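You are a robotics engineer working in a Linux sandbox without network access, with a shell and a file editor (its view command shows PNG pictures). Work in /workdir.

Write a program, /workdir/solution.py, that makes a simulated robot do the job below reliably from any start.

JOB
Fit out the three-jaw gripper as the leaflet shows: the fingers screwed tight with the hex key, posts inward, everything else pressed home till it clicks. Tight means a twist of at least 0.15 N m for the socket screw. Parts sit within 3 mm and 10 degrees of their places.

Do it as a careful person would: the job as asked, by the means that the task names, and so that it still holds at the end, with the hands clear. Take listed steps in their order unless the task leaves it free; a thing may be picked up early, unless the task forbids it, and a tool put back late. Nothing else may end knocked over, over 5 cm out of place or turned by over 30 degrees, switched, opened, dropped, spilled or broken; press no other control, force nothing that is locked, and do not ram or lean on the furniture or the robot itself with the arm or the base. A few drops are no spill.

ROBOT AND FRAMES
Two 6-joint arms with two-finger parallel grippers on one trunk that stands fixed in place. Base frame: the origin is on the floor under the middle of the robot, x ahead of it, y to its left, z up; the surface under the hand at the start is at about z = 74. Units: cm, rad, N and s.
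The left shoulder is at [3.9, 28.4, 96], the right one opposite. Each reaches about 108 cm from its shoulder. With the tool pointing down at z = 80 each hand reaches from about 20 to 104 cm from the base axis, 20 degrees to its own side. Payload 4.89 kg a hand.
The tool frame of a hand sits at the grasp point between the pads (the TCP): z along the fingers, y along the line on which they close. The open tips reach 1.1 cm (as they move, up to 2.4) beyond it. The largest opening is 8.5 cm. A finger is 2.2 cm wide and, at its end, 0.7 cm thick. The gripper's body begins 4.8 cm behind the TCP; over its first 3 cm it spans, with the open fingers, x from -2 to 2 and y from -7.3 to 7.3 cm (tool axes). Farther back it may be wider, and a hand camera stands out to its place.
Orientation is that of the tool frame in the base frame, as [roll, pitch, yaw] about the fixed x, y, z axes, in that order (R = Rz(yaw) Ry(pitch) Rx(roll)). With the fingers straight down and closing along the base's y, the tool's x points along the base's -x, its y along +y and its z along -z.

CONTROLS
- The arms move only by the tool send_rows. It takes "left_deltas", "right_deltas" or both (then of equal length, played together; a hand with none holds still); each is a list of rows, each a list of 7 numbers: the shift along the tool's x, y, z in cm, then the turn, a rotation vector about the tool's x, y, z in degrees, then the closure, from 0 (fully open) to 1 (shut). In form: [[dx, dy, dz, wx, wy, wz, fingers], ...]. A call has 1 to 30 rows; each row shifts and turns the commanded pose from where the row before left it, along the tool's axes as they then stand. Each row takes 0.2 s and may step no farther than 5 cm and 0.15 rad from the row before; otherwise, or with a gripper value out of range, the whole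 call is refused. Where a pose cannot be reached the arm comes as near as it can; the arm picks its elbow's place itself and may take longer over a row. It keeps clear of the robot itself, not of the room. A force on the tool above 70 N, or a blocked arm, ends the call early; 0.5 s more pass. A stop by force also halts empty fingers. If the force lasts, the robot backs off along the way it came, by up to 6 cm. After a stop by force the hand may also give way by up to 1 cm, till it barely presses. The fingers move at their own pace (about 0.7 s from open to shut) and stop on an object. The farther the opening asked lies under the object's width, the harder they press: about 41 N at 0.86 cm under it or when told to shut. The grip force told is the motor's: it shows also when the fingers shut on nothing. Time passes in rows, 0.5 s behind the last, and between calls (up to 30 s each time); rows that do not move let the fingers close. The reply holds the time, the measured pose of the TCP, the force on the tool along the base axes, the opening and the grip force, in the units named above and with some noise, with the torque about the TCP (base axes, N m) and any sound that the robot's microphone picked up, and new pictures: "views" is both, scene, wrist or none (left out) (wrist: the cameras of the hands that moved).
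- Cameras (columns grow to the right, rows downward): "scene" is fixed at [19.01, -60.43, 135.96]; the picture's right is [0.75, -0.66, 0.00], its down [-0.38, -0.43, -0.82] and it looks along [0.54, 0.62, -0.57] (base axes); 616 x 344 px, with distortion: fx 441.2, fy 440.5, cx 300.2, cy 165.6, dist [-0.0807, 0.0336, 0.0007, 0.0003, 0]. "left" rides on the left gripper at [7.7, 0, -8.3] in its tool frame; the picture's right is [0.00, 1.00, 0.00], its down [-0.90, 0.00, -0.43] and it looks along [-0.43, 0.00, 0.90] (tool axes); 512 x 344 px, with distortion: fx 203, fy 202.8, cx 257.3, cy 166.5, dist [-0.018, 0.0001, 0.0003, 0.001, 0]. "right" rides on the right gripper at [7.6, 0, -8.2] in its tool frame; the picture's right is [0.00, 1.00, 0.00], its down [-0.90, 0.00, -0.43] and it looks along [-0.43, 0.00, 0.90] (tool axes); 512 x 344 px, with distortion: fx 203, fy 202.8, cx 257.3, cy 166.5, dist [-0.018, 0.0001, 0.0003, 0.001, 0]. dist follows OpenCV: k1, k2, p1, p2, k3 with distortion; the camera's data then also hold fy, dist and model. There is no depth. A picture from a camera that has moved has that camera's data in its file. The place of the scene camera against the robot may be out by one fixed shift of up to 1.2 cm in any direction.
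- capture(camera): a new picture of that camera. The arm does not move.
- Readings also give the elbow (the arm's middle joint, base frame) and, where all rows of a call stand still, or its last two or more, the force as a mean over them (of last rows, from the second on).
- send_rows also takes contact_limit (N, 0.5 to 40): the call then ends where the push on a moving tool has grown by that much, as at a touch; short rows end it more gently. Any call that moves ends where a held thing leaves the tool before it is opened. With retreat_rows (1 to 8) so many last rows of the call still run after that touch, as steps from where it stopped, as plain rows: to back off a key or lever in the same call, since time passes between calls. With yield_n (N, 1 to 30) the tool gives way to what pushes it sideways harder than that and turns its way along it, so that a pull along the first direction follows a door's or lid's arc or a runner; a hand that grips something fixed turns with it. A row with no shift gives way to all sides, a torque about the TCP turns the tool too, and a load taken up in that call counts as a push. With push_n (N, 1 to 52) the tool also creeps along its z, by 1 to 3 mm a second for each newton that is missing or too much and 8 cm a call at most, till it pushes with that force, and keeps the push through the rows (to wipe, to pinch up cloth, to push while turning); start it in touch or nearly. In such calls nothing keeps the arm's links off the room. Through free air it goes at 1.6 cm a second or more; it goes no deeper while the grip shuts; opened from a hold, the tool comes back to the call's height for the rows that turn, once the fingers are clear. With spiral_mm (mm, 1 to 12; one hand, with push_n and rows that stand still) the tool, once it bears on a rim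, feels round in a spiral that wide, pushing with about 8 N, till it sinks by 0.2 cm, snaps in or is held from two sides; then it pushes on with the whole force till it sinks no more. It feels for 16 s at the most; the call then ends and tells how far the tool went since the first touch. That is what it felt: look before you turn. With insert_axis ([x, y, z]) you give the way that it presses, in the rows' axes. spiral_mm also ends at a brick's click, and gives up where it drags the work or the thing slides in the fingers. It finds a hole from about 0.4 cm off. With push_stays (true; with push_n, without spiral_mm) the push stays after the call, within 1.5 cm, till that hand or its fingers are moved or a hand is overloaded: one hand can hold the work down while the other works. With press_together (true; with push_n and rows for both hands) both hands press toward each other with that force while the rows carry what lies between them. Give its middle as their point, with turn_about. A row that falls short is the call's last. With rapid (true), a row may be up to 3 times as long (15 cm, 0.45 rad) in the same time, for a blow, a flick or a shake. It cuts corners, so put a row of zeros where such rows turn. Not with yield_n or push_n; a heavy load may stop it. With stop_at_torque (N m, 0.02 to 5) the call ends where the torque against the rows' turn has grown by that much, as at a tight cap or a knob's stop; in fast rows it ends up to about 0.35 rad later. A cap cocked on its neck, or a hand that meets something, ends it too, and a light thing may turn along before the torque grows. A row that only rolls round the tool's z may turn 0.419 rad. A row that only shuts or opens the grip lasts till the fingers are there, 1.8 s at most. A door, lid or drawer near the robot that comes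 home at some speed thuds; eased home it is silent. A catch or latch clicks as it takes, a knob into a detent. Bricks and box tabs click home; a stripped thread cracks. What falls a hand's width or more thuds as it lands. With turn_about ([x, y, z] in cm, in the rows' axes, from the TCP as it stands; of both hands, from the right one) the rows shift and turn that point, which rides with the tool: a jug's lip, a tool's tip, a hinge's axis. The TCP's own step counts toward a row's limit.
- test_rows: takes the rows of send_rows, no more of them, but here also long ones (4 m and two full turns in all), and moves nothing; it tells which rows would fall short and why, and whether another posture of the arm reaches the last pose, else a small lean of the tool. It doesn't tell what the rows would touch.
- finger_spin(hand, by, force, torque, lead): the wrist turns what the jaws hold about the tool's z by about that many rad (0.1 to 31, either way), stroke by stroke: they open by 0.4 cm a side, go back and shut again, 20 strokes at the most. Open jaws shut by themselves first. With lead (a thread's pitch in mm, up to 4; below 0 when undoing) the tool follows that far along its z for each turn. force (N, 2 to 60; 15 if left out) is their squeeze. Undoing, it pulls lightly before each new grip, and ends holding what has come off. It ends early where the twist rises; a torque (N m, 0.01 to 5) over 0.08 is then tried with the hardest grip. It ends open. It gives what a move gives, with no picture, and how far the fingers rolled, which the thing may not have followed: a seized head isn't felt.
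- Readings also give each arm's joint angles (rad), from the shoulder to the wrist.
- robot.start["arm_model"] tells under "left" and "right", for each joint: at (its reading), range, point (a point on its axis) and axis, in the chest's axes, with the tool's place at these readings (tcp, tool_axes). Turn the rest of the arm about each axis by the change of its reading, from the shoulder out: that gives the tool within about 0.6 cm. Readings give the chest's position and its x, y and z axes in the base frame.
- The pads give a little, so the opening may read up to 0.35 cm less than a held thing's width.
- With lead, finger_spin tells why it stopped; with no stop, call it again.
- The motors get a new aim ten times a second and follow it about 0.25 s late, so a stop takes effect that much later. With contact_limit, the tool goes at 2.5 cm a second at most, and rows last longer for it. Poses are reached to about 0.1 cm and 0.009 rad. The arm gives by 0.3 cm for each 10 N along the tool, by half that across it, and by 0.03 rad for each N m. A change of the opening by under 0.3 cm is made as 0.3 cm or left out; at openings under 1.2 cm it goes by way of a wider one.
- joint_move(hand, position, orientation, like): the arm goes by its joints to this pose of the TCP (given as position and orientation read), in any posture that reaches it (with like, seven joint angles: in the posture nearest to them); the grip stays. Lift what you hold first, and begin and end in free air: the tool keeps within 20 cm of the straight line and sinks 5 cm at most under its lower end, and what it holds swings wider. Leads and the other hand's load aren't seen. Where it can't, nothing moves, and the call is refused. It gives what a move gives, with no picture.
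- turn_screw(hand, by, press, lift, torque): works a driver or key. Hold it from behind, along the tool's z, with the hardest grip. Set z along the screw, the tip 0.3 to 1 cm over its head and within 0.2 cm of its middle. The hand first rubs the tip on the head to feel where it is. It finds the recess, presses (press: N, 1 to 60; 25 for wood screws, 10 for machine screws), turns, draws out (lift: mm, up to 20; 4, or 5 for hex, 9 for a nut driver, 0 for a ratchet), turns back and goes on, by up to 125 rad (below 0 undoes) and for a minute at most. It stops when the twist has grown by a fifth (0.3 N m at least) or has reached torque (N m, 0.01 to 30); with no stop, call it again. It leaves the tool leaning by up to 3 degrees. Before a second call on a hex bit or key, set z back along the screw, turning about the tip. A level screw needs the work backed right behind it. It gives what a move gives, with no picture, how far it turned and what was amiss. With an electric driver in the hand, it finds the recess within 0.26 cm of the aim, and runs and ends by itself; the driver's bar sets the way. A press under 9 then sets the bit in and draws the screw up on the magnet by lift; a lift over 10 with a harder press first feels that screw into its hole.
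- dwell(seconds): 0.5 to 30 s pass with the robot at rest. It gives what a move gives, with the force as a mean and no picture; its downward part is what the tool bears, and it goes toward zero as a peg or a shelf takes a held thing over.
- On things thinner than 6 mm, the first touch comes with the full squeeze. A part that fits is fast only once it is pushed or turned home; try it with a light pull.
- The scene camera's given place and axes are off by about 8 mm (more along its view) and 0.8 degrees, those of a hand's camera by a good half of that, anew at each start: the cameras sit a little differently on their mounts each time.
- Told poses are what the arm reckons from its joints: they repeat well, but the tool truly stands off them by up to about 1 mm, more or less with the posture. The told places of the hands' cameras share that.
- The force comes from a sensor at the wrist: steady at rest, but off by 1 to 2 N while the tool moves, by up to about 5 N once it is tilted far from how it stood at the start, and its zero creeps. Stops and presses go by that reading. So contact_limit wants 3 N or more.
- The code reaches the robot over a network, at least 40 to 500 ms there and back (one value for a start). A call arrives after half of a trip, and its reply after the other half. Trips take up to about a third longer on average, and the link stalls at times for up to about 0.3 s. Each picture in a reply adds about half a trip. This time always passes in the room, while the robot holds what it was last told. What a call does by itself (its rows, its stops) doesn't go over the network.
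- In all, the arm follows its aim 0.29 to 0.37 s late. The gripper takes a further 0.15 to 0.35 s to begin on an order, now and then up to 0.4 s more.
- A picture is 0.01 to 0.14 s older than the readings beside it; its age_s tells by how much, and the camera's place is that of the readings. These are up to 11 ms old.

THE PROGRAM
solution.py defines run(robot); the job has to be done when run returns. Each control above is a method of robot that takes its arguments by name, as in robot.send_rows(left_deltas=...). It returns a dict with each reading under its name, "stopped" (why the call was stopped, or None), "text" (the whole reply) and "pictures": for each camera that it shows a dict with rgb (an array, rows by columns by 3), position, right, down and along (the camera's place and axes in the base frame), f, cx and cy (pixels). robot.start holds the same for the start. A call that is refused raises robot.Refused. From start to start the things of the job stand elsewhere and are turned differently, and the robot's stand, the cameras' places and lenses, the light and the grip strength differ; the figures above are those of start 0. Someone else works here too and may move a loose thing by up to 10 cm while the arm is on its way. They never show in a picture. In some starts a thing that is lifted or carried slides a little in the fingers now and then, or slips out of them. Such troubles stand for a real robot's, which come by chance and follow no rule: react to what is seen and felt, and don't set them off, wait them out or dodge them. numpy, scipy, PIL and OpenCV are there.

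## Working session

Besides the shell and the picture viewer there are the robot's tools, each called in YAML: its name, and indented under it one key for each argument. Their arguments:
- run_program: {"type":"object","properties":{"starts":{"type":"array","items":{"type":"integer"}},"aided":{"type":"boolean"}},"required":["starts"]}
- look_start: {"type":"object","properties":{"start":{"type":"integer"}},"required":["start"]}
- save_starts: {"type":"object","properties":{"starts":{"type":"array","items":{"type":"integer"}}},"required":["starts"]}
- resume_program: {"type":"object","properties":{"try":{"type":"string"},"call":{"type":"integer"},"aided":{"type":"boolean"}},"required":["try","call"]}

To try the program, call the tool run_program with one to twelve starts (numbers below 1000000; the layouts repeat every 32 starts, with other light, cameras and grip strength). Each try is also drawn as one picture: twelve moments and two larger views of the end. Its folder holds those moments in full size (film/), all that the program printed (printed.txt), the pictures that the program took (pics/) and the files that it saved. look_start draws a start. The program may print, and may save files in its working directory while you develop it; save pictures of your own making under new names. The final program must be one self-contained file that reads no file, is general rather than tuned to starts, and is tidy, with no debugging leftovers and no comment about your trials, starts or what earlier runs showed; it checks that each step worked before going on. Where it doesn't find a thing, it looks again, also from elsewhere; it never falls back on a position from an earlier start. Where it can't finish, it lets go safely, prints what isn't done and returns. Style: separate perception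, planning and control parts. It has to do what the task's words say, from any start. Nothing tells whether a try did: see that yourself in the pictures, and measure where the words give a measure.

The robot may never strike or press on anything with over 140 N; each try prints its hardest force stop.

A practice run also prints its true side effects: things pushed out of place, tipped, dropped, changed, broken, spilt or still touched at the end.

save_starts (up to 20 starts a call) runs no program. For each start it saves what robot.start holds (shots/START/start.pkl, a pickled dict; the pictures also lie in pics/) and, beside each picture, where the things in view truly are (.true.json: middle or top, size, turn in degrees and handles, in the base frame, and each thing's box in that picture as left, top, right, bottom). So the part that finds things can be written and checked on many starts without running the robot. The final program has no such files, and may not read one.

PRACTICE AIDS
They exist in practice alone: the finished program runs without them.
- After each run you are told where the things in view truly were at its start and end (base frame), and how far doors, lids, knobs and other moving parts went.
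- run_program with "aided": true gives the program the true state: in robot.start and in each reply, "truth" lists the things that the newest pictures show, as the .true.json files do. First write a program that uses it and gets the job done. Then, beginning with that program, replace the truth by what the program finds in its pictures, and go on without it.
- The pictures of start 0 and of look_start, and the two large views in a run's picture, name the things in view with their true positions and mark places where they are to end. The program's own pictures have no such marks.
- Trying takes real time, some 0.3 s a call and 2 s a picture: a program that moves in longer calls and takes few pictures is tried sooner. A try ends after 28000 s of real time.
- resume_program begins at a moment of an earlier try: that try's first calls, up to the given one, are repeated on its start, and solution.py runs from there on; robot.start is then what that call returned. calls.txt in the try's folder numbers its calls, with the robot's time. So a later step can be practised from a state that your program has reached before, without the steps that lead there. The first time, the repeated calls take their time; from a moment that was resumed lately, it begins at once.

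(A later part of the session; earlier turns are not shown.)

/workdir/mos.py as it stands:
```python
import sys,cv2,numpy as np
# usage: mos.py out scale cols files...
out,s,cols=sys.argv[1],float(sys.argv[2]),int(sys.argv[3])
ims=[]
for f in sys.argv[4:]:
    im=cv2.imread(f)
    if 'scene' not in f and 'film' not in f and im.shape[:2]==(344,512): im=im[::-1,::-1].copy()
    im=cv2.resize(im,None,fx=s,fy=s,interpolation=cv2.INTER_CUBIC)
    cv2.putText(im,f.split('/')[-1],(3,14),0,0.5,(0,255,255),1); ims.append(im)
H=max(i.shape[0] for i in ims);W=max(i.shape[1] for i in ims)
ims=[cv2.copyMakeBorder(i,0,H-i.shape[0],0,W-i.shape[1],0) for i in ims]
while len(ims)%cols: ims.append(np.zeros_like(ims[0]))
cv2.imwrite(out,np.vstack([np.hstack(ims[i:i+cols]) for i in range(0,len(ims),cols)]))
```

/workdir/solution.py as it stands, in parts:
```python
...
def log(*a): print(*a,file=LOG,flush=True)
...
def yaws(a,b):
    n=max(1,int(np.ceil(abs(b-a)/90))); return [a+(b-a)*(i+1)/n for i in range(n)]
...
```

View /workdir/v/fit1.png

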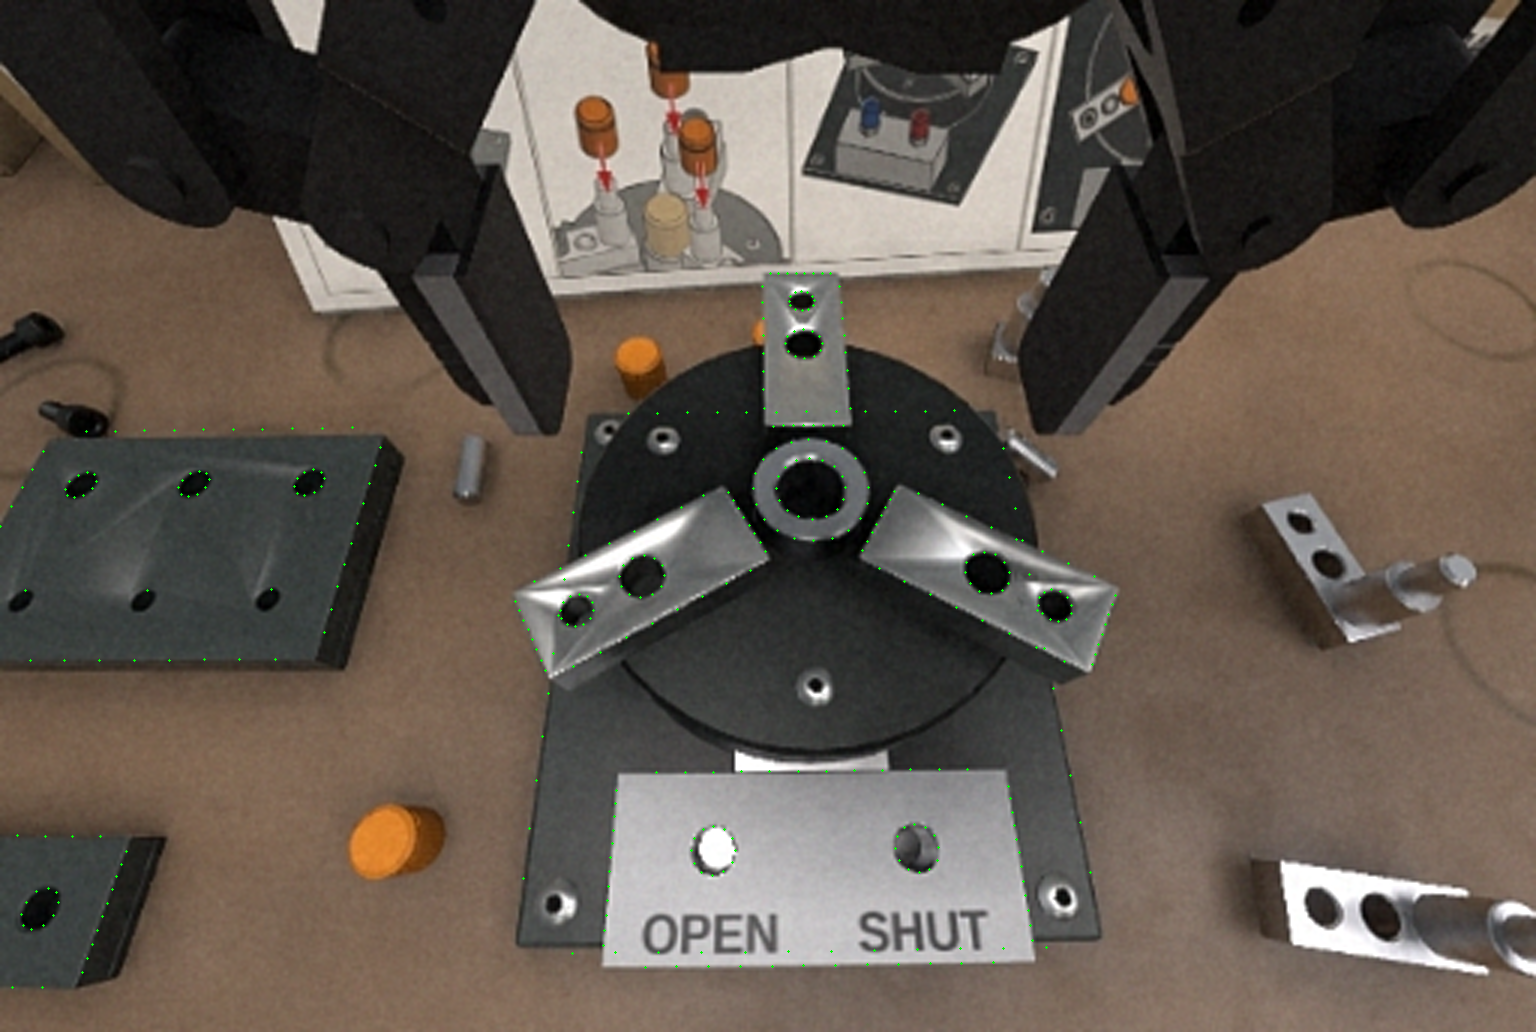

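```bash
mkdir -p /workdir/src && cd /workdir/src && cat > a_base.py <<'E'
"""Fits out the three-jaw gripper as its leaflet shows.

Lengths are in cm, angles in degrees, forces in N. The parts of this file:
geometry and models, perception, planning, control, and the job itself.
"""
import itertools
from dataclasses import dataclass, field

import cv2
import numpy as np
from scipy import ndimage
from scipy.optimize import least_squares
from scipy.spatial.transform import Rotation

# ======================================================================
# Geometry
# ======================================================================

X, Y, UP = np.eye(3)
DOWN = np.diag([-1.0, 1.0, -1.0])
SIDE = {"left": 1, "right": -1}
OTHER = {"left": "right", "right": "left"}


class Failed(Exception):
    """A step that did not work."""


def vec(*values):
    return np.array(values, float)


def norm(v):
    return np.linalg.norm(v, axis=-1)


def unit(v):
    return v / (norm(v)[..., None] + 1e-12)


def wrap(angle):
    return (angle + 180) % 360 - 180


def turn(axis, angle=1.0):
    return Rotation.from_rotvec(np.radians(angle) * np.asarray(axis, float)).as_matrix()


def turn_vector(R):
    return np.degrees(Rotation.from_matrix(R).as_rotvec())


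def heading(v):
    return float(np.degrees(np.arctan2(v[1], v[0])))


def towards(angle):
    return turn(UP, angle)[:, 0]


def tool(yaw=0.0, pitch=0.0, roll=0.0):
    """Fingers down, the camera looking along yaw; pitch swings the fingers that way."""
    return turn(UP, yaw) @ turn(Y, -pitch) @ turn(X, roll) @ DOWN


class Pose:
    def __init__(self, p=(0, 0, 0), R=None):
        self.p = np.array(p, float)
        self.R = np.eye(3) if R is None else R

    def __matmul__(self, other):
        if isinstance(other, Pose):
            return Pose(self.R @ other.p + self.p, self.R @ other.R)
        return np.asarray(other, float) @ self.R.T + self.p

    def inverse(self):
        return Pose(-self.p @ self.R, self.R.T)

    def local(self, points):
        return (points - self.p) @ self.R

    def shifted(self, shift):
        return Pose(self.p + shift, self.R)

    def ahead(self, distance):
        return self.shifted(self.R[:, 2] * distance)

    def at_height(self, z):
        return Pose([*self.p[:2], z], self.R)


def ring(radius, z, count, centre=(0, 0)):
    a = np.arange(count) * 2 * np.pi / count
    return np.c_[centre[0] + radius * np.cos(a), centre[1] + radius * np.sin(a), np.full(count, z)]


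class Solid:
    """A box, or a cylinder about its own z."""

    def __init__(self, pose, half, is_round=False):
        self.pose, self.half, self.is_round = pose, np.array(half, float), is_round

    def placed(self, pose):
        return Solid(pose @ self.pose, self.half, self.is_round)

    def distance(self, points):
        q = np.abs(self.pose.local(points))
        if self.is_round:
            d = np.stack([np.hypot(q[..., 0], q[..., 1]), q[..., 2]], -1) - self.half[1:]
        else:
            d = q - self.half
        return norm(np.maximum(d, 0)) + np.minimum(d.max(-1), 0)

    def corners(self):
        if self.is_round:
            return self.pose @ (np.vstack([ring(1, -1, 24), ring(1, 1, 24)]) * self.half)
        return self.pose @ (np.array(list(itertools.product((-1, 1), repeat=3))) * self.half)

    def skin(self, spacing):
        """Points all over the surface."""
        ticks = [np.linspace(-1, 1, int(np.ceil(2 * h / spacing)) + 1) for h in self.half]
        q = np.stack(np.meshgrid(*ticks), -1).reshape(-1, 3)
        q = q[np.abs(q).max(1) == 1]
        if self.is_round:
            q[:, :2] = unit(q[:, :2]) * np.abs(q[:, :2]).max(1, keepdims=True)
        return self.pose @ (q * self.half)


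def box(x0, x1, y0, y1, z0, z1):
    low, high = vec(x0, y0, z0), vec(x1, y1, z1)
    return Solid(Pose((low + high) / 2), np.abs(high - low) / 2)


def rod(radius, z0, z1, x=0.0, y=0.0):
    return Solid(Pose([x, y, (z0 + z1) / 2]), [radius, radius, abs(z1 - z0) / 2], True)


def placed(solids, pose):
    return [s.placed(pose) for s in solids]


def clearance(solids, points):
    return np.min([s.distance(points) for s in solids], axis=0)


# ======================================================================
# Models: the fixture (origin on the table under its hub) and the hand
# ======================================================================

TABLE = 74.0
JAWS = [Pose(R=turn(UP, angle)) for angle in (0, 120, 240)]
JAW_TOP, PORT_TOP, PLATE_TOP = 7.4, 4.0, 0.8
PIN_RADIUS, SCREW_RADIUS = 4.5, 6.1
OPEN_PORT, SHUT_PORT = vec(-7.93, 2.4, PORT_TOP), vec(-7.93, -2.4, PORT_TOP)

PLATE = box(-10.5, 7.2, -8, 8, 0, PLATE_TOP)
TRAYS = [box(-2.7, 5.7, 15.1, 27.9, 0, 1.6), box(-11.3, -7.7, 19.15, 28.35, 0, 1.3)]
BODY = rod(6.2, 0, 6.0)
PORT_BLOCK = box(-10.2, -6.2, -4.8, 4.8, 0, PORT_TOP)
JAW_BARS = [box(1.8, 7.2, -1.1, 1.1, 6.0, JAW_TOP).placed(jaw) for jaw in JAWS]
TOWER = [BODY, PORT_BLOCK, box(-6.3, -5, -2, 2, 0, 3.5), rod(1.4, 0, JAW_TOP), *JAW_BARS]
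BOLTS = [rod(0.6, 0, 1.2, x, y) for x in (-9.3, 6) for y in (-6.9, 6.9)]
FIXTURE = [PLATE, *TRAYS, *BOLTS, *TOWER]

FULL_GAP = 8.5
CAMERA_MOUNT = Pose([7.65, 0, -8.25], turn(Y, -25.45) @ turn(UP, 90))


def tip_reach(gap):
    """How far the fingertips stand beyond the TCP."""
    return float(np.interp(gap, [0, 2, 3.4, 6, FULL_GAP], [2.4, 2.4, 2.32, 1.88, 1.1]))


def hand_solids(gap):
    """Four finger pieces, then the linkages, the body and the camera, in the tool frame."""
    tip, face = tip_reach(gap), gap / 2
    fingers, links = [], []
    for s in (1, -1):
        fingers += [box(-1.1, 1.1, s * face, s * (face + 0.75), tip - 3.8, tip),
                    box(-1.1, 1.1, s * (face + 0.6), s * (face + 1.5), tip - 4, tip - 0.7)]
        links += [box(-1.8, 1.8, s * (face + 0.3), s * (face + 3.3), tip - 6.3, tip - 3.8),
                  box(-2, 2, s * 1.5, s * (6.5 + gap / 10), -10, -4.2)]
    return [*fingers, *links, box(-2, 2, -4, 4, -8, -4.8), rod(4.3, -18, -7.8),
            box(4, 11, -2.6, 2.6, -14.5, -7)]
E
cat > d_control.py <<'E'


# ======================================================================
# Control
# ======================================================================

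class Hands:
    """Moves the two hands along paths of poses and keeps track of what they were told."""

    def __init__(self, robot):
        self.robot, self.reply, self.clicks = robot, robot.start, 0
        self.aim = {hand: self.pose(hand) for hand in SIDE}
        self.opening = {hand: 0.0 if self.squeeze(hand) > 10 else self.gap(hand) for hand in SIDE}
        self.mount = {hand: Pose(CAMERA_MOUNT.p, CAMERA_MOUNT.R) for hand in SIDE}

    def pose(self, hand):
        R = Rotation.from_euler("xyz", self.reply[hand + "_orientation"]).as_matrix()
        return Pose(self.reply[hand + "_position"], R)

    def gap(self, hand):
        return float(np.clip(self.reply[hand + "_finger_gap"], 0, FULL_GAP))

    def squeeze(self, hand):
        return self.reply[hand + "_gripper_force"]

    def force(self, hand):
        return vec(*self.reply[hand + "_wrist_force"])

    def twist(self, hand):
        return self.reply[hand + "_torque"][2]

    def send(self, rows, **options):
        """Plays six-number rows at the present openings; tells why they were stopped, if so."""
        count = max(map(len, rows.values()))
        deltas = {}
        for hand, own in rows.items():
            closure = float(np.clip(1 - self.opening[hand] / FULL_GAP, 0, 1))
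            own = list(own) + [np.zeros(6)] * (count - len(own))
            deltas[hand + "_deltas"] = [[*map(float, row), closure] for row in own]
        for first in range(0, count, 30):
            piece = {name: own[first:first + 30] for name, own in deltas.items()}
            self.reply = self.robot.send_rows(**piece, **options)
            self.clicks += "snap" in str(self.reply.get("heard"))
            if self.reply["stopped"]:
                break
        return self.reply["stopped"]

    def move(self, paths, step=4.5, **options):
        rows = {hand: rows_along(hand, [self.aim[hand], *path], step) for hand, path in paths.items()}
        stopped = self.send(rows, **options)
        for hand, path in paths.items():
            self.aim[hand] = self.reckon_aim(hand, path[-1], bool(stopped) or "push_n" in options)
        return stopped

    def reckon_aim(self, hand, goal, cut_short):
        """Where the commanded pose now lies: at the goal, unless the readings say otherwise."""
        now = self.pose(hand)
        error = now.p - goal.p
        p = goal.p + np.where(np.abs(error) > 0.12, error, 0.25 * error)
        if cut_short:
            p[2] = now.p[2]
        return Pose(p, now.R if norm(turn_vector(now.R.T @ goal.R)) > 0.5 else goal.R)

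    def go(self, hand, *path, **options):
        return self.move({hand: path}, **options)

    def shift(self, hand, shift, **options):
        return self.go(hand, self.aim[hand].shifted(shift), **options)

    def set_gap(self, hand, gap):
        self.opening[hand] = gap
        self.send({hand: [np.zeros(6)]})
        return self.gap(hand)

    def look(self, hand):
        picture = self.robot.capture(camera=hand)["pictures"][hand]
        return View(picture, hand, self.pose(hand), self.mount[hand], self.gap(hand))
E
cat > c_plan.py <<'E'


# ======================================================================
# Planning
# ======================================================================

def free_yaw(hand, position):
    """The tool's yaw at which the wrist is in the middle of its roll."""
    reach = position[:2] - vec(6, 42 * SIDE[hand])
    return heading(reach) + SIDE[hand] * np.degrees(np.arcsin(13.6 / max(norm(reach), 20)))


def lean_and_yaw(hand, pose):
    """A pose's orientation as a lean from the vertical and a yaw within the wrist's roll."""
    z = pose.R[:, 2]
    lean = unit(np.cross(-UP, z)) * np.degrees(np.arccos(np.clip(-z[2], -1, 1)))
    middle = free_yaw(hand, pose.p)
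    return lean, middle + wrap(heading(-turn(-lean) @ pose.R[:, 0]) - middle)


def poses_between(hand, start, end, step):
    """Poses a row apart; the yaw goes the way round that the wrist can follow."""
    a, b = (np.r_[pose.p, *lean_and_yaw(hand, pose)] for pose in (start, end))
    d = b - a
    only_rolls = norm(d[:3]) < 0.1 and norm(d[3:6]) < 0.3
    turning = norm(d[3:6]) + abs(d[6])
    count = max(1, int(np.ceil(max(norm(d[:3]) / step, turning / (22 if only_rolls else 8.4)) - 1e-6)))
    states = [a + d * (i + 1) / count for i in range(count)]
    return [Pose(s[:3], turn(s[3:6]) @ tool(s[6])) for s in states]


def rows_along(hand, path, step):
    rows, last = [], path[0]
    for start, end in zip(path, path[1:]):
        for pose in poses_between(hand, start, end, step):
            change = last.inverse() @ pose
            row = np.r_[change.p, turn_vector(change.R)]
            if abs(row[5]) > 8.5:
                row[:5] = 0
            rows.append(row)
            last = last @ Pose(row[:3], turn(row[3:]))
    return rows
E
cat > b_see.py <<'E'


# ======================================================================
# Perception
# ======================================================================

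class View:
    """A hand camera's picture, with the tool pose at which it was taken."""

    def __init__(self, picture, hand, tool_pose, mount, gap):
        self.hand, self.tool, self.mount, self.gap = hand, tool_pose, mount, gap
        self.rgb = picture["rgb"].astype(np.float32)
        self.focal = vec(picture["f"], picture.get("fy", picture["f"]))
        self.centre = vec(picture["cx"], picture["cy"])
        self.dist = vec(*picture.get("dist", [0] * 5))
        self.shape = self.rgb.shape[:2]

    @property
    def camera(self):
        return self.tool @ self.mount

    def project(self, points, camera=None):
        c = (camera or self.camera).local(points)
        depth = np.maximum(c[..., 2], 0.3)
        x, y = c[..., 0] / depth, c[..., 1] / depth
        r2 = np.minimum(x * x + y * y, 4)
        k1, k2, p1, p2 = self.dist[:4]
        k = 1 + k1 * r2 + k2 * r2 * r2
        x_, y_ = np.clip(x, -2, 2), np.clip(y, -2, 2)
        return np.stack([x * k + 2 * p1 * x_ * y_ + p2 * (r2 + 2 * x_ * x_),
                         y * k + 2 * p2 * x_ * y_ + p1 * (r2 + 2 * y_ * y_)], -1) * self.focal + self.centre

    def on_plane(self, pixels, z):
        """Where the rays through these pixels meet a level plane."""
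        xy = (np.asarray(pixels, float) - self.centre) / self.focal
        ideal = xy
        for _ in range(2):
            r2 = (ideal ** 2).sum(-1, keepdims=True)
            ideal = xy / (1 + self.dist[0] * r2 + self.dist[1] * r2 * r2)
        camera = self.camera
        rays = np.concatenate([ideal, np.ones_like(ideal[..., :1])], -1) @ camera.R.T
        return camera.p + rays * ((z - camera.p[2]) / np.minimum(rays[..., 2], -1e-3))[..., None]

    def ground(self):
        return self.on_plane(np.stack(np.indices(self.shape)[::-1], -1), TABLE)

    def cover(self, solids, grow=0):
        """The pixels that these solids cover."""
        mask = np.zeros(self.shape, np.uint8)
        camera = self.camera
        for solid in solids:
            points = solid.corners()
            if camera.local(points)[:, 2].min() < 1:
                points = solid.skin(solid.half.max() / 4)
                points = points[camera.local(points)[:, 2] > 0.5]
            if len(points) > 2:
                hull = cv2.convexHull(np.round(self.project(points) * 16).astype(np.int32))
                cv2.fillConvexPoly(mask, hull, 1, shift=4)
        if grow:
            mask = cv2.dilate(mask, cv2.getStructuringElement(cv2.MORPH_ELLIPSE, (2 * grow + 1,) * 2))
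        return mask > 0

    def own_hand(self, grow=4):
        return self.cover(placed(hand_solids(self.gap)[:-1], self.tool), grow)

    def colour(self, blur):
        """Brightness, warmth (red over blue) and greenness, all as logarithms."""
        r, g, b = np.moveaxis(np.log(cv2.GaussianBlur(self.rgb, (0, 0), blur) + 4), -1, 0)
        return np.dstack([(r + g + b) / 3, r - b, g - (r + b) / 2])


def sample(image, pixels, outside=0.0):
    """Bilinear samples of an image at (column, row) places."""
    flat = np.asarray(pixels, np.float32).reshape(-1, 2)
    count = len(flat)
    flat = np.pad(flat, ((0, -count % 1024), (0, 0))).reshape(-1, 1024, 2)
    values = cv2.remap(image.astype(np.float32), flat, None, cv2.INTER_LINEAR,
                       borderMode=cv2.BORDER_CONSTANT, borderValue=(outside,) * 4)
    return values.reshape(-1, *image.shape[2:])[:count].reshape(*pixels.shape[:-1], *image.shape[2:])


def grid(xs, ys, z=0.0):
    return np.array([(x, y, z) for x in xs for y in ys], float)


def table_colour(colour, usable):
    """The commonest warm colour among the usable pixels."""
    pixels = colour[usable][::3]
    pixels = pixels[pixels[:, 1] > 0.12]
    if len(pixels) < 200:
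        raise Failed("the table is not in view")
    mode = np.median(pixels, axis=0)
    for _ in range(4):
        distance = norm((pixels - mode) / vec(0.5, 0.1, 0.04))
        mode = np.median(pixels[distance <= np.median(distance)], axis=0)
    return mode


def find_fixture(views):
    """The fixture's rough pose, by its pattern of dark, steel and bare table, and how well it fits."""
    around = grid(np.arange(-13, 10, 1.5), np.arange(-11, 31, 1.5))
    apart = clearance(FIXTURE, around)
    tops = lambda solids: np.vstack([p[p[:, 2] > p[:, 2].max() - 0.01] for p in (
        Solid(s.pose, s.half - vec(0.5, 0.5, 0), s.is_round).skin(1.3) for s in solids)])
    dark = tops([BODY, *TRAYS])
    pattern = [dark[clearance(TOWER[3:], dark) > 0.8], tops([PORT_BLOCK, *JAW_BARS]),
               around[(apart > 1) & (apart < 3)]]
    evidence = []
    for view in views:
        colour, ground, free = view.colour(1.0), view.ground(), ~view.own_hand(12)
        table = table_colour(colour, free & (np.abs(ground[..., 1]) < 45) & (norm(ground[..., :2]) < 100))
        light, warmth = colour[..., 0] - table[0], colour[..., 1] / table[1]
        grey = np.clip(3 - 4.5 * warmth, -1, 1)
        maps = [np.minimum(grey, np.clip(-4 * light, -1, 1)), np.minimum(grey, np.clip(4 * light + 1, -1, 1)), -grey]
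        evidence.append([m * free for m in maps])

    def best_of(places, yaws):
        scores = np.zeros((len(yaws), len(places)))
        for row, yaw in zip(scores, yaws):
            for view, maps in zip(views, evidence):
                for points, image in zip(pattern, maps):
                    row += sample(image, view.project(places[:, None] + points @ turn(UP, yaw).T)).mean(1)
        i, j = np.unravel_index(scores.argmax(), scores.shape)
        return Pose(places[j], turn(UP, yaws[i])), scores[i, j] / 3

    pose, _ = best_of(grid(np.arange(32, 92, 1.5), np.arange(-24, 24.1, 1.5), TABLE), [-12, 0, 12])
    near = np.arange(-2, 2.1, 0.4)
    return best_of(pose.p + grid(near, near), heading(pose.R[:, 0]) + np.arange(-8, 9, 2))


def fixture_edges():
    """Points on the fixture's sharpest edges, each with the way to the bright side of it."""
    def rim(centre, radius, count, bright_outside=True):
        points = ring(radius, centre[2], count, centre)
        return points, unit(points - centre) * (1 if bright_outside else -1)

    def border(solid, spacing):
        points, inward = [], []
        for axis, sign in itertools.product((0, 1), (1, -1)):
            for along in np.arange(0.4 - solid.half[1 - axis], solid.half[1 - axis] - 0.3, spacing):
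                q = solid.half * sign * np.eye(3)[axis] + along * np.eye(3)[1 - axis] + solid.half * UP
                points.append(solid.pose @ q)
                inward.append(-sign * solid.pose.R[:, axis])
        return np.array(points), np.array(inward)

    edges = [border(bar, 0.45) for bar in JAW_BARS] + [border(PORT_BLOCK, 0.55)]
    edges += [rim(UP * JAW_TOP, 1.4, 20, False), rim(UP * JAW_TOP, 0.85, 16)]
    for jaw in JAWS:
        edges += [rim(jaw @ vec(PIN_RADIUS, 0, JAW_TOP), 0.52, 12), rim(jaw @ vec(SCREW_RADIUS, 0, JAW_TOP), 0.38, 8)]
    return [np.vstack(column) for column in zip(*edges)]


def hidden(solids, points, eye):
    """Which points these solids hide from the eye."""
    steps = np.arange(0.4, 9, 0.4)[:, None, None]
    return clearance(solids, points + steps * unit(eye - points)).min(0) < -0.05


def find_edges(view, image, points, across, reach):
    """Searches across each model edge for the steepest rise of the image; gives pixels, normals and rises."""
    pixels = view.project(points)
    along = unit(view.project(points + 0.02 * np.cross(across, UP)) - pixels)
    normal = np.c_[-along[:, 1], along[:, 0]]
    normal *= np.sign((normal * (view.project(points + 0.02 * across) - pixels)).sum(1))[:, None]
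    offsets = np.arange(-reach - 0.75, reach + 0.76, 0.25)
    profile = sample(image, pixels[:, None] + offsets[:, None] * normal[:, None], np.nan)
    rise = np.nan_to_num(profile[:, 6:] - profile[:, :-6])
    peak, rows = np.clip(rise.argmax(1), 1, rise.shape[1] - 2), np.arange(len(rise))
    before, top, after = (rise[rows, peak + k] for k in (-1, 0, 1))
    between = np.clip(0.5 * (before - after) / np.minimum(before - 2 * top + after, -1e-6), -1, 1)
    found = pixels + (offsets[3:-3][peak] + 0.25 * between)[:, None] * normal
    return found, normal, np.where((top >= before) & (top >= after), top, 0)


def calibrate(views, fixture):
    """Fits one hand's camera mount and the fixture's pose, as that hand reckons it, to its views.

    The mount is corrected in place. Gives the fixture's pose and the share of edges that fit."""
    points, across = fixture_edges()
    mount = views[0].mount
    greys = [cv2.GaussianBlur(view.rgb.mean(2), (0, 0), 0.6) for view in views]
    usable = []
    for view in views:
        world = fixture @ points
        blocked = sample(view.own_hand(14), view.project(world), 1) > 0
        usable.append(~blocked & ~hidden(placed(TOWER, fixture), world, view.camera.p))
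    state, rough = np.zeros(11), fixture
    spread = vec(0.5, 0.5, 0.5, 0.5, 0.5, 0.5, 2, 2, 0.05, 3, 0.5)

    def poses(s):
        return CAMERA_MOUNT @ Pose(s[:3], turn(s[3:6])), rough @ Pose(s[6:9], turn(UP, s[9]))

    for reach in (14, 10, 7, 4, 2.5, 2, 2):
        matches = []
        for view, grey, use in zip(views, greys, usable):
            found, normal, rise = find_edges(view, grey, fixture @ points[use], across[use] @ fixture.R.T, reach)
            good = rise > 0.05 * np.median(grey)
            matches.append((points[use][good], found[good], normal[good]))

        def misfit(s):
            camera, frame = poses(s)
            errors = [((view.project(frame @ model, view.tool @ camera) - found) * normal).sum(1) + s[10]
                      for view, (model, found, normal) in zip(views, matches)]
            return np.concatenate([*errors, 0.1 * s / spread, [30 * s[8]]])

        state = least_squares(misfit, state, loss="cauchy", f_scale=max(0.35, reach / 6), max_nfev=8).x
        camera, fixture = poses(state)
        mount.p, mount.R = camera.p, camera.R
    return fixture, (np.abs(misfit(state)) < 0.8).sum() / max(1, sum(use.sum() for use in usable))
E
cd /workdir && cat > build.py <<'E'
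import sys,glob
# build.py [extra files] -> solution.py ; always also writes core.py (without extras)
core=''.join(open(f).read() for f in sorted(glob.glob('/workdir/src/[a-z]_*.py')))
open('/workdir/core.py','w').write(core)
if len(sys.argv)>1:
    open('/workdir/solution.py','w').write(core+''.join('\n\n'+open(f).read() for f in sys.argv[1:] if f!='final'))
E
python3 build.py && cat > t_fix.py <<'E'
from core import *
import pickle,time
def views_of(r):
    o=[]
    for h in SIDE:
        if h in r['pictures']:
            P=Pose(r[h+'_position'],Rotation.from_euler('xyz',r[h+'_orientation']).as_matrix())
            o.append(View(r['pictures'][h],h,P,Pose(CAMERA_MOUNT.p,CAMERA_MOUNT.R),min(8.5,r[h+'_finger_gap'])))
    return o
if __name__=='__main__':
  H={}
  for i in range(32):
    s=pickle.load(open(f'shots/{i}/start.pkl','rb')); V=views_of(s); t=time.time()
    f,sc=find_fixture(V); H[i]=f.p
    tc=[np.round(table_colour(v.colour(1),~v.own_hand(12)&(abs(v.ground()[...,1])<45)&(norm(v.ground()[...,:2])<100)),2).tolist() for v in V]
    print(i,f.p.round(1),round(heading(f.R[:,0])),round(sc,2),round(time.time()-t,1),np.round(tc,2).tolist())
    if i<6:
      for v in V:
        im=v.rgb.copy().astype('u1'); 
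        for m,c in ((v.own_hand(0),(0,255,0)),(v.cover(placed(FIXTURE,f)),(255,0,0))):
            cs,_=cv2.findContours(m.astype('u1'),cv2.RETR_LIST,cv2.CHAIN_APPROX_NONE); cv2.drawContours(im,cs,-1,c,1)
        cv2.imwrite(f'v/f{i}{v.hand}.png',im[...,::-1])
  pickle.dump(H,open('hubs.pkl','wb'))
  print(CAMERA_MOUNT.R.round(3))
E
python3 t_fix.py && python3 mos.py v/m.png 0.9 4 v/f[0-5]left.png v/f[0-5]right.png
```

```text
0 [72.1 -3.8 74. ] 0 1.09 0.3 [[4.43, 0.32, -0.01], [4.35, 0.35, -0.02]]
1 [62.4 -3.  74. ] 0 1.71 0.3 [[4.52, 0.34, -0.01], [4.44, 0.45, -0.02]]
2 [47.8  1.9 74. ] 0 1.7 0.3 [[4.68, 0.27, 0.02], [4.54, 0.37, 0.01]]
3 [57.1  1.9 74. ] 0 1.74 0.3 [[4.19, 0.34, 0.01], [4.36, 0.47, 0.0]]
4 [53.4 -3.4 74. ] 0 1.18 0.3 [[4.16, 0.21, -0.02], [4.35, 0.28, -0.04]]
5 [62.4  6.4 74. ] 0 1.52 0.3 [[4.31, 0.21, -0.0], [4.33, 0.24, -0.02]]
6 [53.   1.9 74. ] 0 1.33 0.3 [[4.26, 0.29, -0.03], [4.33, 0.31, -0.03]]
7 [47.4  1.9 74. ] 0 0.95 0.3 [[4.57, 0.3, -0.01], [4.31, 0.37, -0.0]]
8 [57.1 -3.4 74. ] 0 0.66 0.3 [[4.71, 0.41, -0.02], [4.97, 0.31, -0.01]]
9 [47.4 -2.6 74. ] 0 1.53 0.3 [[4.47, 0.38, -0.01], [4.62, 0.41, -0.0]]
10 [52.2  1.1 74. ] 0 1.29 0.3 [[4.45, 0.43, -0.02], [4.51, 0.46, 0.01]]
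11 [47.  -3.4 74. ] 0 0.59 0.3 [[4.45, 0.46, 0.01], [4.59, 0.32, -0.02]]
12 [62.4 -4.5 74. ] 0 1.38 0.3 [[3.7, 0.45, -0.01], [4.33, 0.42, -0.01]]
13 [47.4 -3.  74. ] -2 0.39 0.3 [[4.35, 0.32, -0.01], [4.49, 0.38, -0.02]]
14 [57.5 -3.  74. ] 0 0.72 0.3 [[4.63, 0.33, -0.02], [4.63, 0.25, -0.01]]
15 [53.   1.9 74. ] 0 1.12 0.3 [[4.44, 0.49, -0.01], [4.52, 0.42, -0.01]]
16 [52.6  2.3 74. ] 0 1.47 0.3 [[4.48, 0.25, -0.02], [4.52, 0.38, -0.03]]
17 [67.7  1.5 74. ] 2 1.13 0.3 [[4.42, 0.38, -0.01], [4.26, 0.4, -0.02]]
18 [77.  12.4 74. ] 0 1.48 0.3 [[4.22, 0.38, 0.0], [4.33, 0.42, 0.01]]
19 [52.6 -2.6 74. ] 0 1.74 0.3 [[4.32, 0.5, -0.03], [4.54, 0.38, -0.01]]
20 [52.2  1.5 74. ] 0 1.14 0.3 [[4.48, 0.41, 0.0], [4.46, 0.37, 0.0]]
21 [52.6  2.3 74. ] 0 1.41 0.3 [[4.56, 0.34, 0.0], [4.52, 0.39, -0.01]]
22 [48.1  1.5 74. ] 0 1.35 0.3 [[4.44, 0.38, 0.02], [4.66, 0.41, -0.02]]
23 [57.9  2.3 74. ] 0 1.32 0.3 [[4.45, 0.35, -0.02], [4.64, 0.34, -0.02]]
24 [72.5 -3.  74. ] 0 1.6 0.3 [[4.54, 0.39, -0.01], [4.59, 0.46, -0.01]]
25 [52.3 -2.2 74. ] 0 1.64 0.3 [[4.67, 0.33, -0.01], [4.46, 0.39, 0.0]]
26 [62.8 -3.  74. ] 2 1.11 0.3 [[4.45, 0.32, -0.01], [4.38, 0.35, -0.02]]
27 [51.9 -3.  74. ] 0 1.45 0.3 [[4.57, 0.36, -0.0], [4.71, 0.4, -0.0]]
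28 [47.7 -2.6 74. ] 0 1.5 0.3 [[4.42, 0.35, -0.01], [4.43, 0.41, -0.0]]
29 [47.7  1.1 74. ] 0 1.13 0.3 [[4.06, 0.44, 0.0], [4.23, 0.51, -0.01]]
30 [52.6 -3.  74. ] 2 1.32 0.3 [[4.26, 0.35, 0.0], [3.87, 0.42, 0.0]]
31 [52.6 -3.  74. ] 0 1.55 0.3 [[4.38, 0.31, -0.02], [4.39, 0.34, -0.01]]
[[ 0.    -0.903 -0.43 ]
 [ 1.     0.     0.   ]
 [ 0.    -0.43   0.903]]
```

View /workdir/v/m.png

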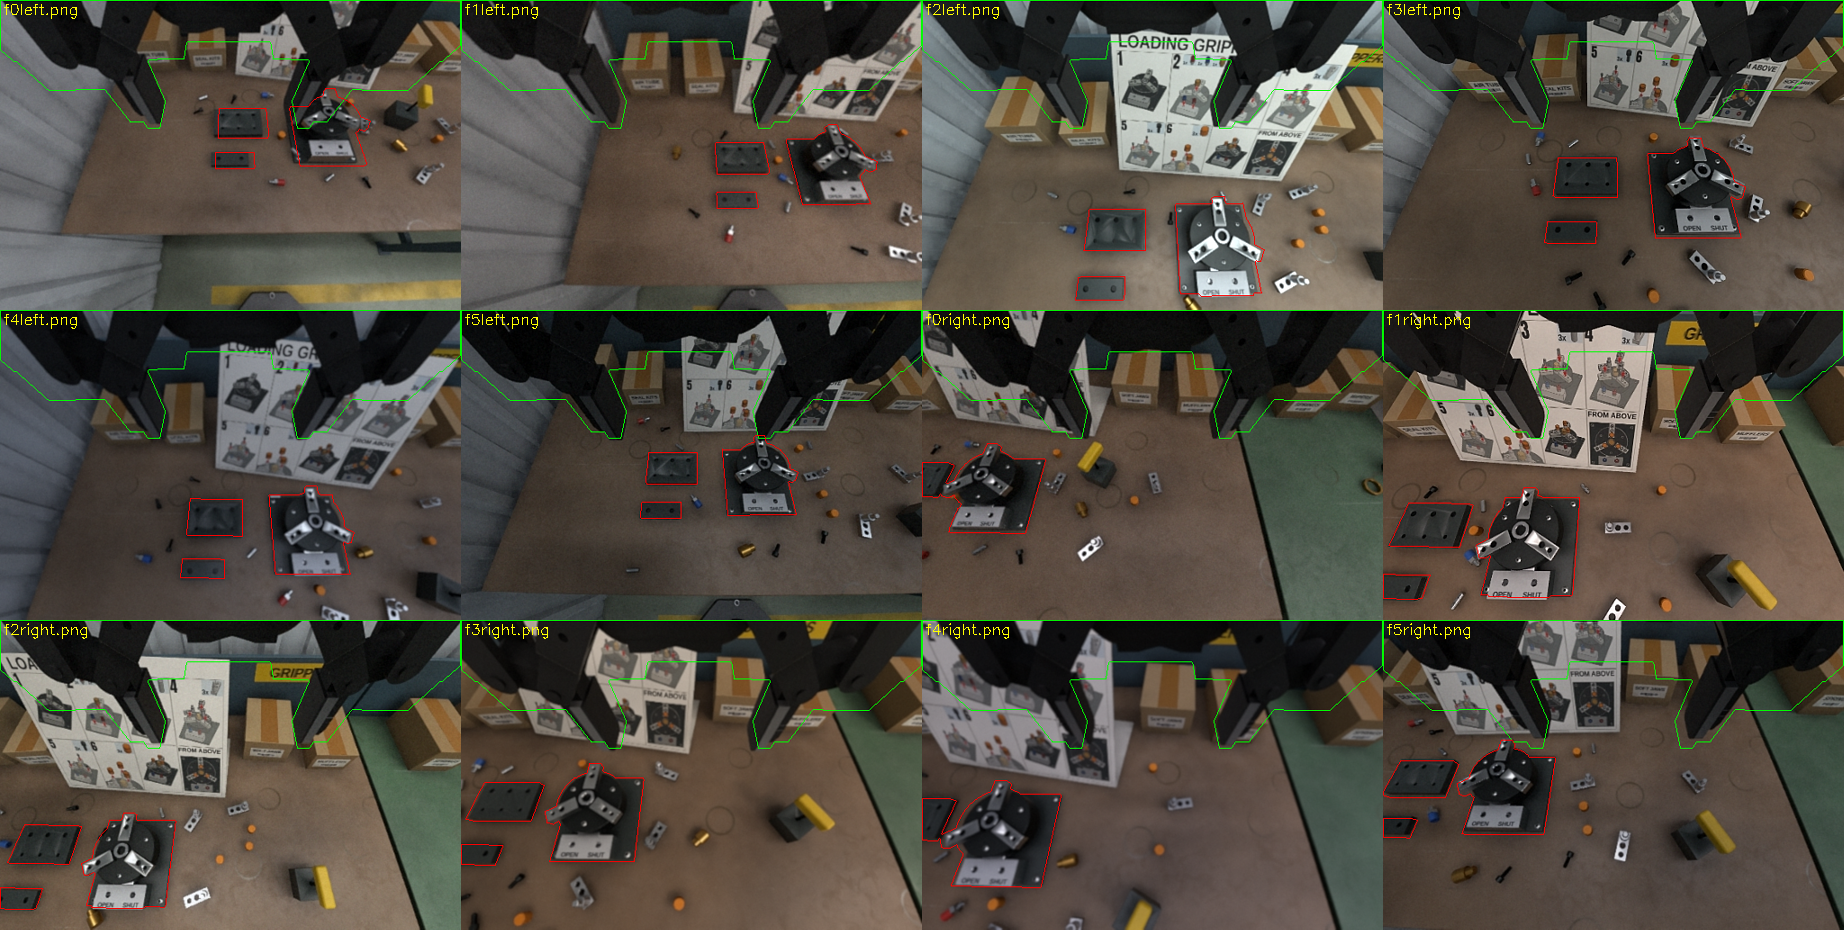

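```bash
cd /workdir && python3 - <<'E'
import pickle,numpy as np
a=pickle.load(open('allp.pkl','rb'));H=pickle.load(open('hubs.pkl','rb'))
for k,v in a.items():
    r=np.array([np.array(x[1:3])-H[x[0]][:2] for x in v]); print(k,len(v),r.min(0).round(1),r.max(0).round(1))
E
```

```text
gripper finger 96 [-21.3 -38.6] [14.8 11. ]
brass pusher 32 [-22. -21.] [14.8 38.8]
blue air coupling 32 [-22.4 -15.2] [14.5 40.5]
red air coupling 32 [-21.9  -5.1] [17.8 38.2]
dowel pin 96 [-22.2 -16.4] [16.1 38.9]
socket screw 96 [-23.1 -17. ] [18.9 40.3]
orange finger pad 96 [-22.7 -39.3] [18.9 14.1]
tee-handle hex key 20 [-14.9 -38.9] [  6.1 -21.7]
screw holder 7 [ 0.9 21.5] [ 2.1 22. ]
gripper leaflet 3 [25.7 -1.1] [26.9  0.3]
coupling holder 2 [-9.6 23.8] [-9.5 23.8]
```

```bash
cd /workdir && df -h . | tail -1 && python3 - <<'E'
import re
s=open('src/d_control.py').read()
s=s[:s.index("    def look(self, hand):")]+'''    def views(self):
        return [View(picture, hand, self.pose(hand), self.mount[hand], self.gap(hand))
                for hand, picture in self.reply["pictures"].items() if hand in SIDE]

    def look(self, paths):
        """Moves, lets the hands come to rest, and gives what their cameras see."""
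        resting = {hand: [*path, path[-1], path[-1]] for hand, path in paths.items()}
        if self.move(resting, views="wrist"):
            raise Failed("the arm was stopped on its way")
        return [view for view in self.views() if view.hand in paths]
'''
s=s.replace('''            piece = {name: own[first:first + 30] for name, own in deltas.items()}
            self.reply = self.robot.send_rows(**piece, **options)''','''            piece = {name: own[first:first + 30] for name, own in deltas.items()}
            self.reply = self.robot.send_rows(**piece, **options, views=views if first + 30 >= count else "none")''')
s=s.replace("def send(self, rows, **options):",'def send(self, rows, views="none", **options):')
open('src/d_control.py','w').write(s)
E
cat > src/x_rec.py <<'E'
import pickle, time, traceback
LOG = open('log.txt', 'w')
def log(*a): print(*a, file=LOG, flush=True)
class Recorder:
    def __init__(s, robot):
        s.r = robot; s.start = robot.start; s.Refused = robot.Refused; s.n = 0; s.tag = ''; s.file = open('data.pkl', 'wb'); s.npic = 0
        s.keep(robot.start); s.truth = robot.start.get('truth')
    def keep(s, r):
        if r.get('pictures'):
            pickle.dump((s.tag, s.n, r), s.file); s.file.flush(); s.npic += 1
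            s.truth = r.get('truth')
    def __getattr__(s, name):
        def call(**kw):
            r = getattr(s.r, name)(**kw); s.n += 1
            hs = [h for h in SIDE if h + '_deltas' in kw or kw.get('hand') == h]
            opt = {k: v for k, v in kw.items() if not k.endswith('_deltas') and v != 'none'}
            t = f"#{s.n} {name if name != 'send_rows' else ''} t={r.get('clock')} {opt}"
            for h in hs:
                if h + '_position' in r:
                    R = Rotation.from_euler('xyz', r[h + '_orientation']).as_matrix(); le, ya = lean_and_yaw(h, Pose(r[h + '_position'], R))
                    t += f" | {h[0]}[{len(kw.get(h + '_deltas', []))}] {r[h + '_position']} lean{np.round(le[:2], 1).tolist()} yaw{ya:.1f} F{r[h + '_wrist_force']} Tz{r[h + '_torque'][2]} g{r[h + '_finger_gap']}/{r[h + '_gripper_force']}"
            extra = [l[:230] for l in r.get('text', '').split('\n') if not l.startswith(('stops so far', 'clock', 'left', 'right', 'chest', 'picture')) and l.strip()]
            if r.get('pictures'): t += f' PIC{s.npic}'
            log(t, ('\n      >> ' + ' / '.join(extra)) if extra else '')
            s.keep(r)
            return r
        return call
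E
cat > src/x_collect.py <<'E'
def run(robot):
    robot = Recorder(robot); H = Hands(robot); t0 = time.time()
    try:
        truth = list(robot.start['truth'])
        fx, sc = find_fixture(H.views()); log('fixture', fx.p, sc); hub = fx.p * vec(1, 1, 0)
        park = {h: Pose(hub + vec(-12, 33 * SIDE[h], 97), tool()) for h in SIDE}
        robot.tag = 'survey'
        def note():
            for t in robot.truth or []:
                if not any(u['name'] == t['name'] and norm(vec(*u['centre']) - t['centre']) < 0.5 for u in truth): truth.append(t)
        for dx, dy, pitch in ((-14, 34, -10), (5, 34, 0), (5, 14, 0), (-14, 14, -10)):
            H.look({h: [Pose(hub + vec(dx, dy * SIDE[h], 95), tool(0, pitch))] for h in SIDE}); note()
        for h in SIDE:
            robot.tag = 'calib'; V = []
            H.move({h: [Pose(hub + UP * 93, tool(90 * SIDE[h]))], OTHER[h]: [park[OTHER[h]]]} if h == 'left' else {h: [Pose(hub + vec(-6, -20, 95), tool(-90)), Pose(hub + UP * 93, tool(-90))], 'left': [park['left'], park['left']]})
            for y in (90, 0, -90, -179):
                V += H.look({h: [Pose(hub + UP * 86.5, tool(y * SIDE[h]))]}); note()
            f, ok = calibrate(V, fx); log(h, f.p, heading(f.R[:, 0]), ok, H.mount[h].p)
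            H.go(h, Pose(hub + vec(0, 5 * SIDE[h], 95), tool(-90 * SIDE[h])), park[h])
        parts = [t for t in truth if not any(w in t['name'] for w in ('holder', 'leaflet', 'box')) and t['centre'][2] < 80 and max(t['size']) < 11]
        log([t['name'] for t in truth])
        key = [vec(*t['centre'][:2]) for t in parts if 'key' in t['name']]
        for h in SIDE:
            mine = [t for t in parts if (t['centre'][1] > hub[1]) == (h == 'left')]
            while mine:
                t = min(mine, key=lambda t: norm(vec(*t['centre']) - H.aim[h].p)); mine.remove(t)
                c = vec(*t['centre']); yaw = wrap(t['yaw']); yaw = yaw if abs(yaw) < 90 else wrap(yaw + 180)
                z = 84.5
                if norm(c[:2] - hub[:2]) < 12: z = 86
                if key and norm(c[:2] - key[0]) < 9: z = 91
                roll = 12 if c[1] - hub[1] > 35 else 0
                Q = Pose([c[0], c[1], z], turn(X, roll) @ tool(yaw)); Q.p -= Q.R[:, 2] * (z - 75) * vec(1, 1, 0)
                H.opening[h] = 3.5; robot.tag = 'close ' + t['name']
                H.look({h: [H.aim[h].at_height(max(89, H.aim[h].p[2])), Q.at_height(max(z, 89)), Q]})
            H.go(h, H.aim[h].at_height(92), park[h])
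    except Exception:
        log(traceback.format_exc())
    log('real', time.time() - t0)
E
python3 build.py src/x_rec.py src/x_collect.py; python3 -c "import solution"
```

```text
/dev/vda        252G  1.7G   80G   3% /
```

run_program:
  starts: [0,4,6]
  aided: true

```text
start 0: the program ran to its end; ended at 97 s after 34 calls; force stops 0; side effects: none; picture: runs/015_start0/film.png
truly, at the start (base frame, cm): gripper finger middle [73.0, -39.4, 76.3], turned 14.0 degrees; gripper finger middle [73.0, -16.1, 76.3], turned -17.0 degrees; gripper finger middle [58.5, -26.1, 76.3], turned 130.0 degrees; brass pusher middle [66.4, -23.1, 75.2], turned -150.0 degrees; blue air coupling middle [84.1, 9.4, 74.8], turned -94.0 degrees; red air coupling middle [57.0, 10.0, 74.8], turned 86.0 degrees; dowel pin middle [64.7, 4.4, 75.3], turned -147.0 degrees; dowel pin middle [58.1, -2.7, 74.5], turned -54.0 degrees; dowel pin middle [83.5, 28.6, 74.5], turned -64.0 degrees; socket screw middle [78.3, 29.7, 74.5], turned 176.0 degrees; socket screw middle [82.6, 19.6, 74.5], turned 158.0 degrees; socket screw middle [56.8, -11.7, 74.5], turned -162.0 degrees; orange finger pad middle [69.7, 7.3, 74.9], turned 59.0 degrees; orange finger pad middle [68.6, -34.6, 74.9], turned 163.0 degrees; orange finger pad middle [81.2, -14.3, 74.9], turned -61.0 degrees; tee-handle hex key middle [75.4, -26.2, 79.5], turned -25.0 degrees
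truly, at the end (base frame, cm): gripper finger middle [73.0, -39.4, 76.3], turned 14.0 degrees; gripper finger middle [73.0, -16.1, 76.3], turned -17.0 degrees; gripper finger middle [58.5, -26.1, 76.3], turned 130.0 degrees; brass pusher middle [66.4, -23.1, 75.2], turned -150.0 degrees; blue air coupling middle [84.1, 9.4, 74.8], turned -94.0 degrees; red air coupling middle [57.0, 10.0, 74.8], turned 86.0 degrees; dowel pin middle [64.7, 4.4, 75.3], turned -147.0 degrees; dowel pin middle [58.1, -2.7, 74.5], turned -54.0 degrees; socket screw middle [82.6, 19.6, 74.5], turned 158.0 degrees; socket screw middle [56.8, -11.7, 74.5], turned -162.0 degrees; orange finger pad middle [69.7, 7.3, 74.9], turned 59.0 degrees; orange finger pad middle [68.6, -34.6, 74.9], turned 163.0 degrees; orange finger pad middle [81.2, -14.3, 74.9], turned -61.0 degrees; tee-handle hex key middle [75.4, -26.2, 79.5], turned -25.0 degrees; coupling holder middle [63.0, 20.8, 74.6], turned -90.0 degrees; key holder middle [75.4, -26.2, 76.2], turned -115.0 degrees

start 4: the program ran to its end; ended at 99 s after 34 calls; force stops 0; side effects: none; picture: runs/015_start4/film.png
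truly, at the start (base frame, cm): gripper finger middle [57.8, -36.9, 76.3], turned -81.0 degrees; gripper finger middle [34.9, -18.4, 76.3], turned 176.0 degrees; gripper finger middle [34.7, -6.3, 76.3], turned -109.0 degrees; brass pusher middle [46.3, -15.3, 75.2], turned 106.0 degrees; blue air coupling middle [45.6, 34.2, 74.8], turned 76.0 degrees; red air coupling middle [38.1, 3.2, 74.8], turned -50.0 degrees; dowel pin middle [31.8, 29.3, 74.5], turned -73.0 degrees; dowel pin middle [46.5, 9.9, 74.5], turned 133.0 degrees; dowel pin middle [59.6, 3.4, 75.3], turned -90.0 degrees; socket screw middle [58.1, 33.0, 74.5], turned 89.0 degrees; socket screw middle [48.2, 28.6, 74.5], turned -9.0 degrees; socket screw middle [64.4, 24.0, 74.5], turned -107.0 degrees; orange finger pad middle [66.4, -31.1, 74.9], turned 175.0 degrees; orange finger pad middle [39.3, -4.0, 74.9], turned -123.0 degrees; orange finger pad middle [48.6, -32.4, 74.9], turned 152.0 degrees; tee-handle hex key middle [38.5, -28.9, 79.5], turned -28.0 degrees
truly, at the end (base frame, cm): gripper finger middle [57.8, -36.9, 76.3], turned -81.0 degrees; gripper finger middle [34.9, -18.4, 76.3], turned 176.0 degrees; gripper finger middle [34.7, -6.3, 76.3], turned -109.0 degrees; brass pusher middle [46.3, -15.3, 75.2], turned 106.0 degrees; blue air coupling middle [45.6, 34.2, 74.8], turned 76.0 degrees; red air coupling middle [38.1, 3.2, 74.8], turned -50.0 degrees; dowel pin middle [31.8, 29.3, 74.5], turned -73.0 degrees; dowel pin middle [46.5, 9.9, 74.5], turned 133.0 degrees; dowel pin middle [59.6, 3.4, 75.3], turned -90.0 degrees; socket screw middle [58.1, 33.0, 74.5], turned 89.0 degrees; socket screw middle [48.2, 28.6, 74.5], turned -9.0 degrees; socket screw middle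 [64.4, 24.0, 74.5], turned -107.0 degrees; orange finger pad middle [66.4, -31.1, 74.9], turned 175.0 degrees; orange finger pad middle [39.3, -4.0, 74.9], turned -123.0 degrees; orange finger pad middle [48.6, -32.4, 74.9], turned 152.0 degrees; tee-handle hex key middle [38.5, -28.9, 79.5], turned -28.0 degrees

start 6: the program ran to its end; ended at 120 s after 34 calls; force stops 0; side effects: none; picture: runs/015_start6/film.png
truly, at the start (base frame, cm): gripper finger middle [41.5, -11.4, 76.3], turned -158.0 degrees; gripper finger middle [34.5, -0.5, 76.3], turned 87.0 degrees; gripper finger middle [58.6, -25.0, 76.3], turned 103.0 degrees; brass pusher middle [67.8, 36.0, 75.2], turned 33.0 degrees; blue air coupling middle [48.8, -13.3, 74.8], turned 171.0 degrees; red air coupling middle [64.5, 6.3, 74.8], turned 109.0 degrees; dowel pin middle [49.3, 37.5, 74.5], turned 165.0 degrees; dowel pin middle [38.7, 10.0, 74.5], turned -134.0 degrees; dowel pin middle [56.4, -12.5, 74.5], turned 168.0 degrees; socket screw middle [34.6, 18.1, 74.5], turned -166.0 degrees; socket screw middle [52.4, 9.9, 75.3], turned 177.0 degrees; socket screw middle [44.1, -4.5, 75.3], turned 141.0 degrees; orange finger pad middle [43.0, -25.2, 74.9], turned 179.0 degrees; orange finger pad middle [47.1, -24.7, 74.9], turned 65.0 degrees; orange finger pad middle [62.5, -13.1, 74.9], turned -35.0 degrees; screw holder middle [54.0, 23.5, 74.8], turned -90.0 degrees
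truly, at the end (base frame, cm): gripper finger middle [41.5, -11.4, 76.3], turned -158.0 degrees; gripper finger middle [34.5, -0.5, 76.3], turned 87.0 degrees; gripper finger middle [58.6, -25.0, 76.3], turned 103.0 degrees; blue air coupling middle [48.8, -13.3, 74.8], turned 171.0 degrees; red air coupling middle [64.5, 6.3, 74.8], turned 109.0 degrees; dowel pin middle [38.7, 10.0, 74.5], turned -134.0 degrees; dowel pin middle [56.4, -12.5, 74.5], turned 168.0 degrees; socket screw middle [34.6, 18.1, 74.5], turned -166.0 degrees; socket screw middle [44.1, -4.5, 75.3], turned 141.0 degrees; orange finger pad middle [43.0, -25.2, 74.9], turned 179.0 degrees; orange finger pad middle [47.1, -24.7, 74.9], turned 65.0 degrees; orange finger pad middle [62.5, -13.1, 74.9], turned -35.0 degrees; tee-handle hex key middle [36.3, -29.1, 79.5], turned 32.0 degrees; key holder middle [36.3, -29.1, 76.2], turned -58.0 degrees; coupling holder middle [43.0, 25.8, 74.6], turned -90.0 degrees; screw holder middle [54.0, 23.5, 74.8], turned -90.0 degrees
```

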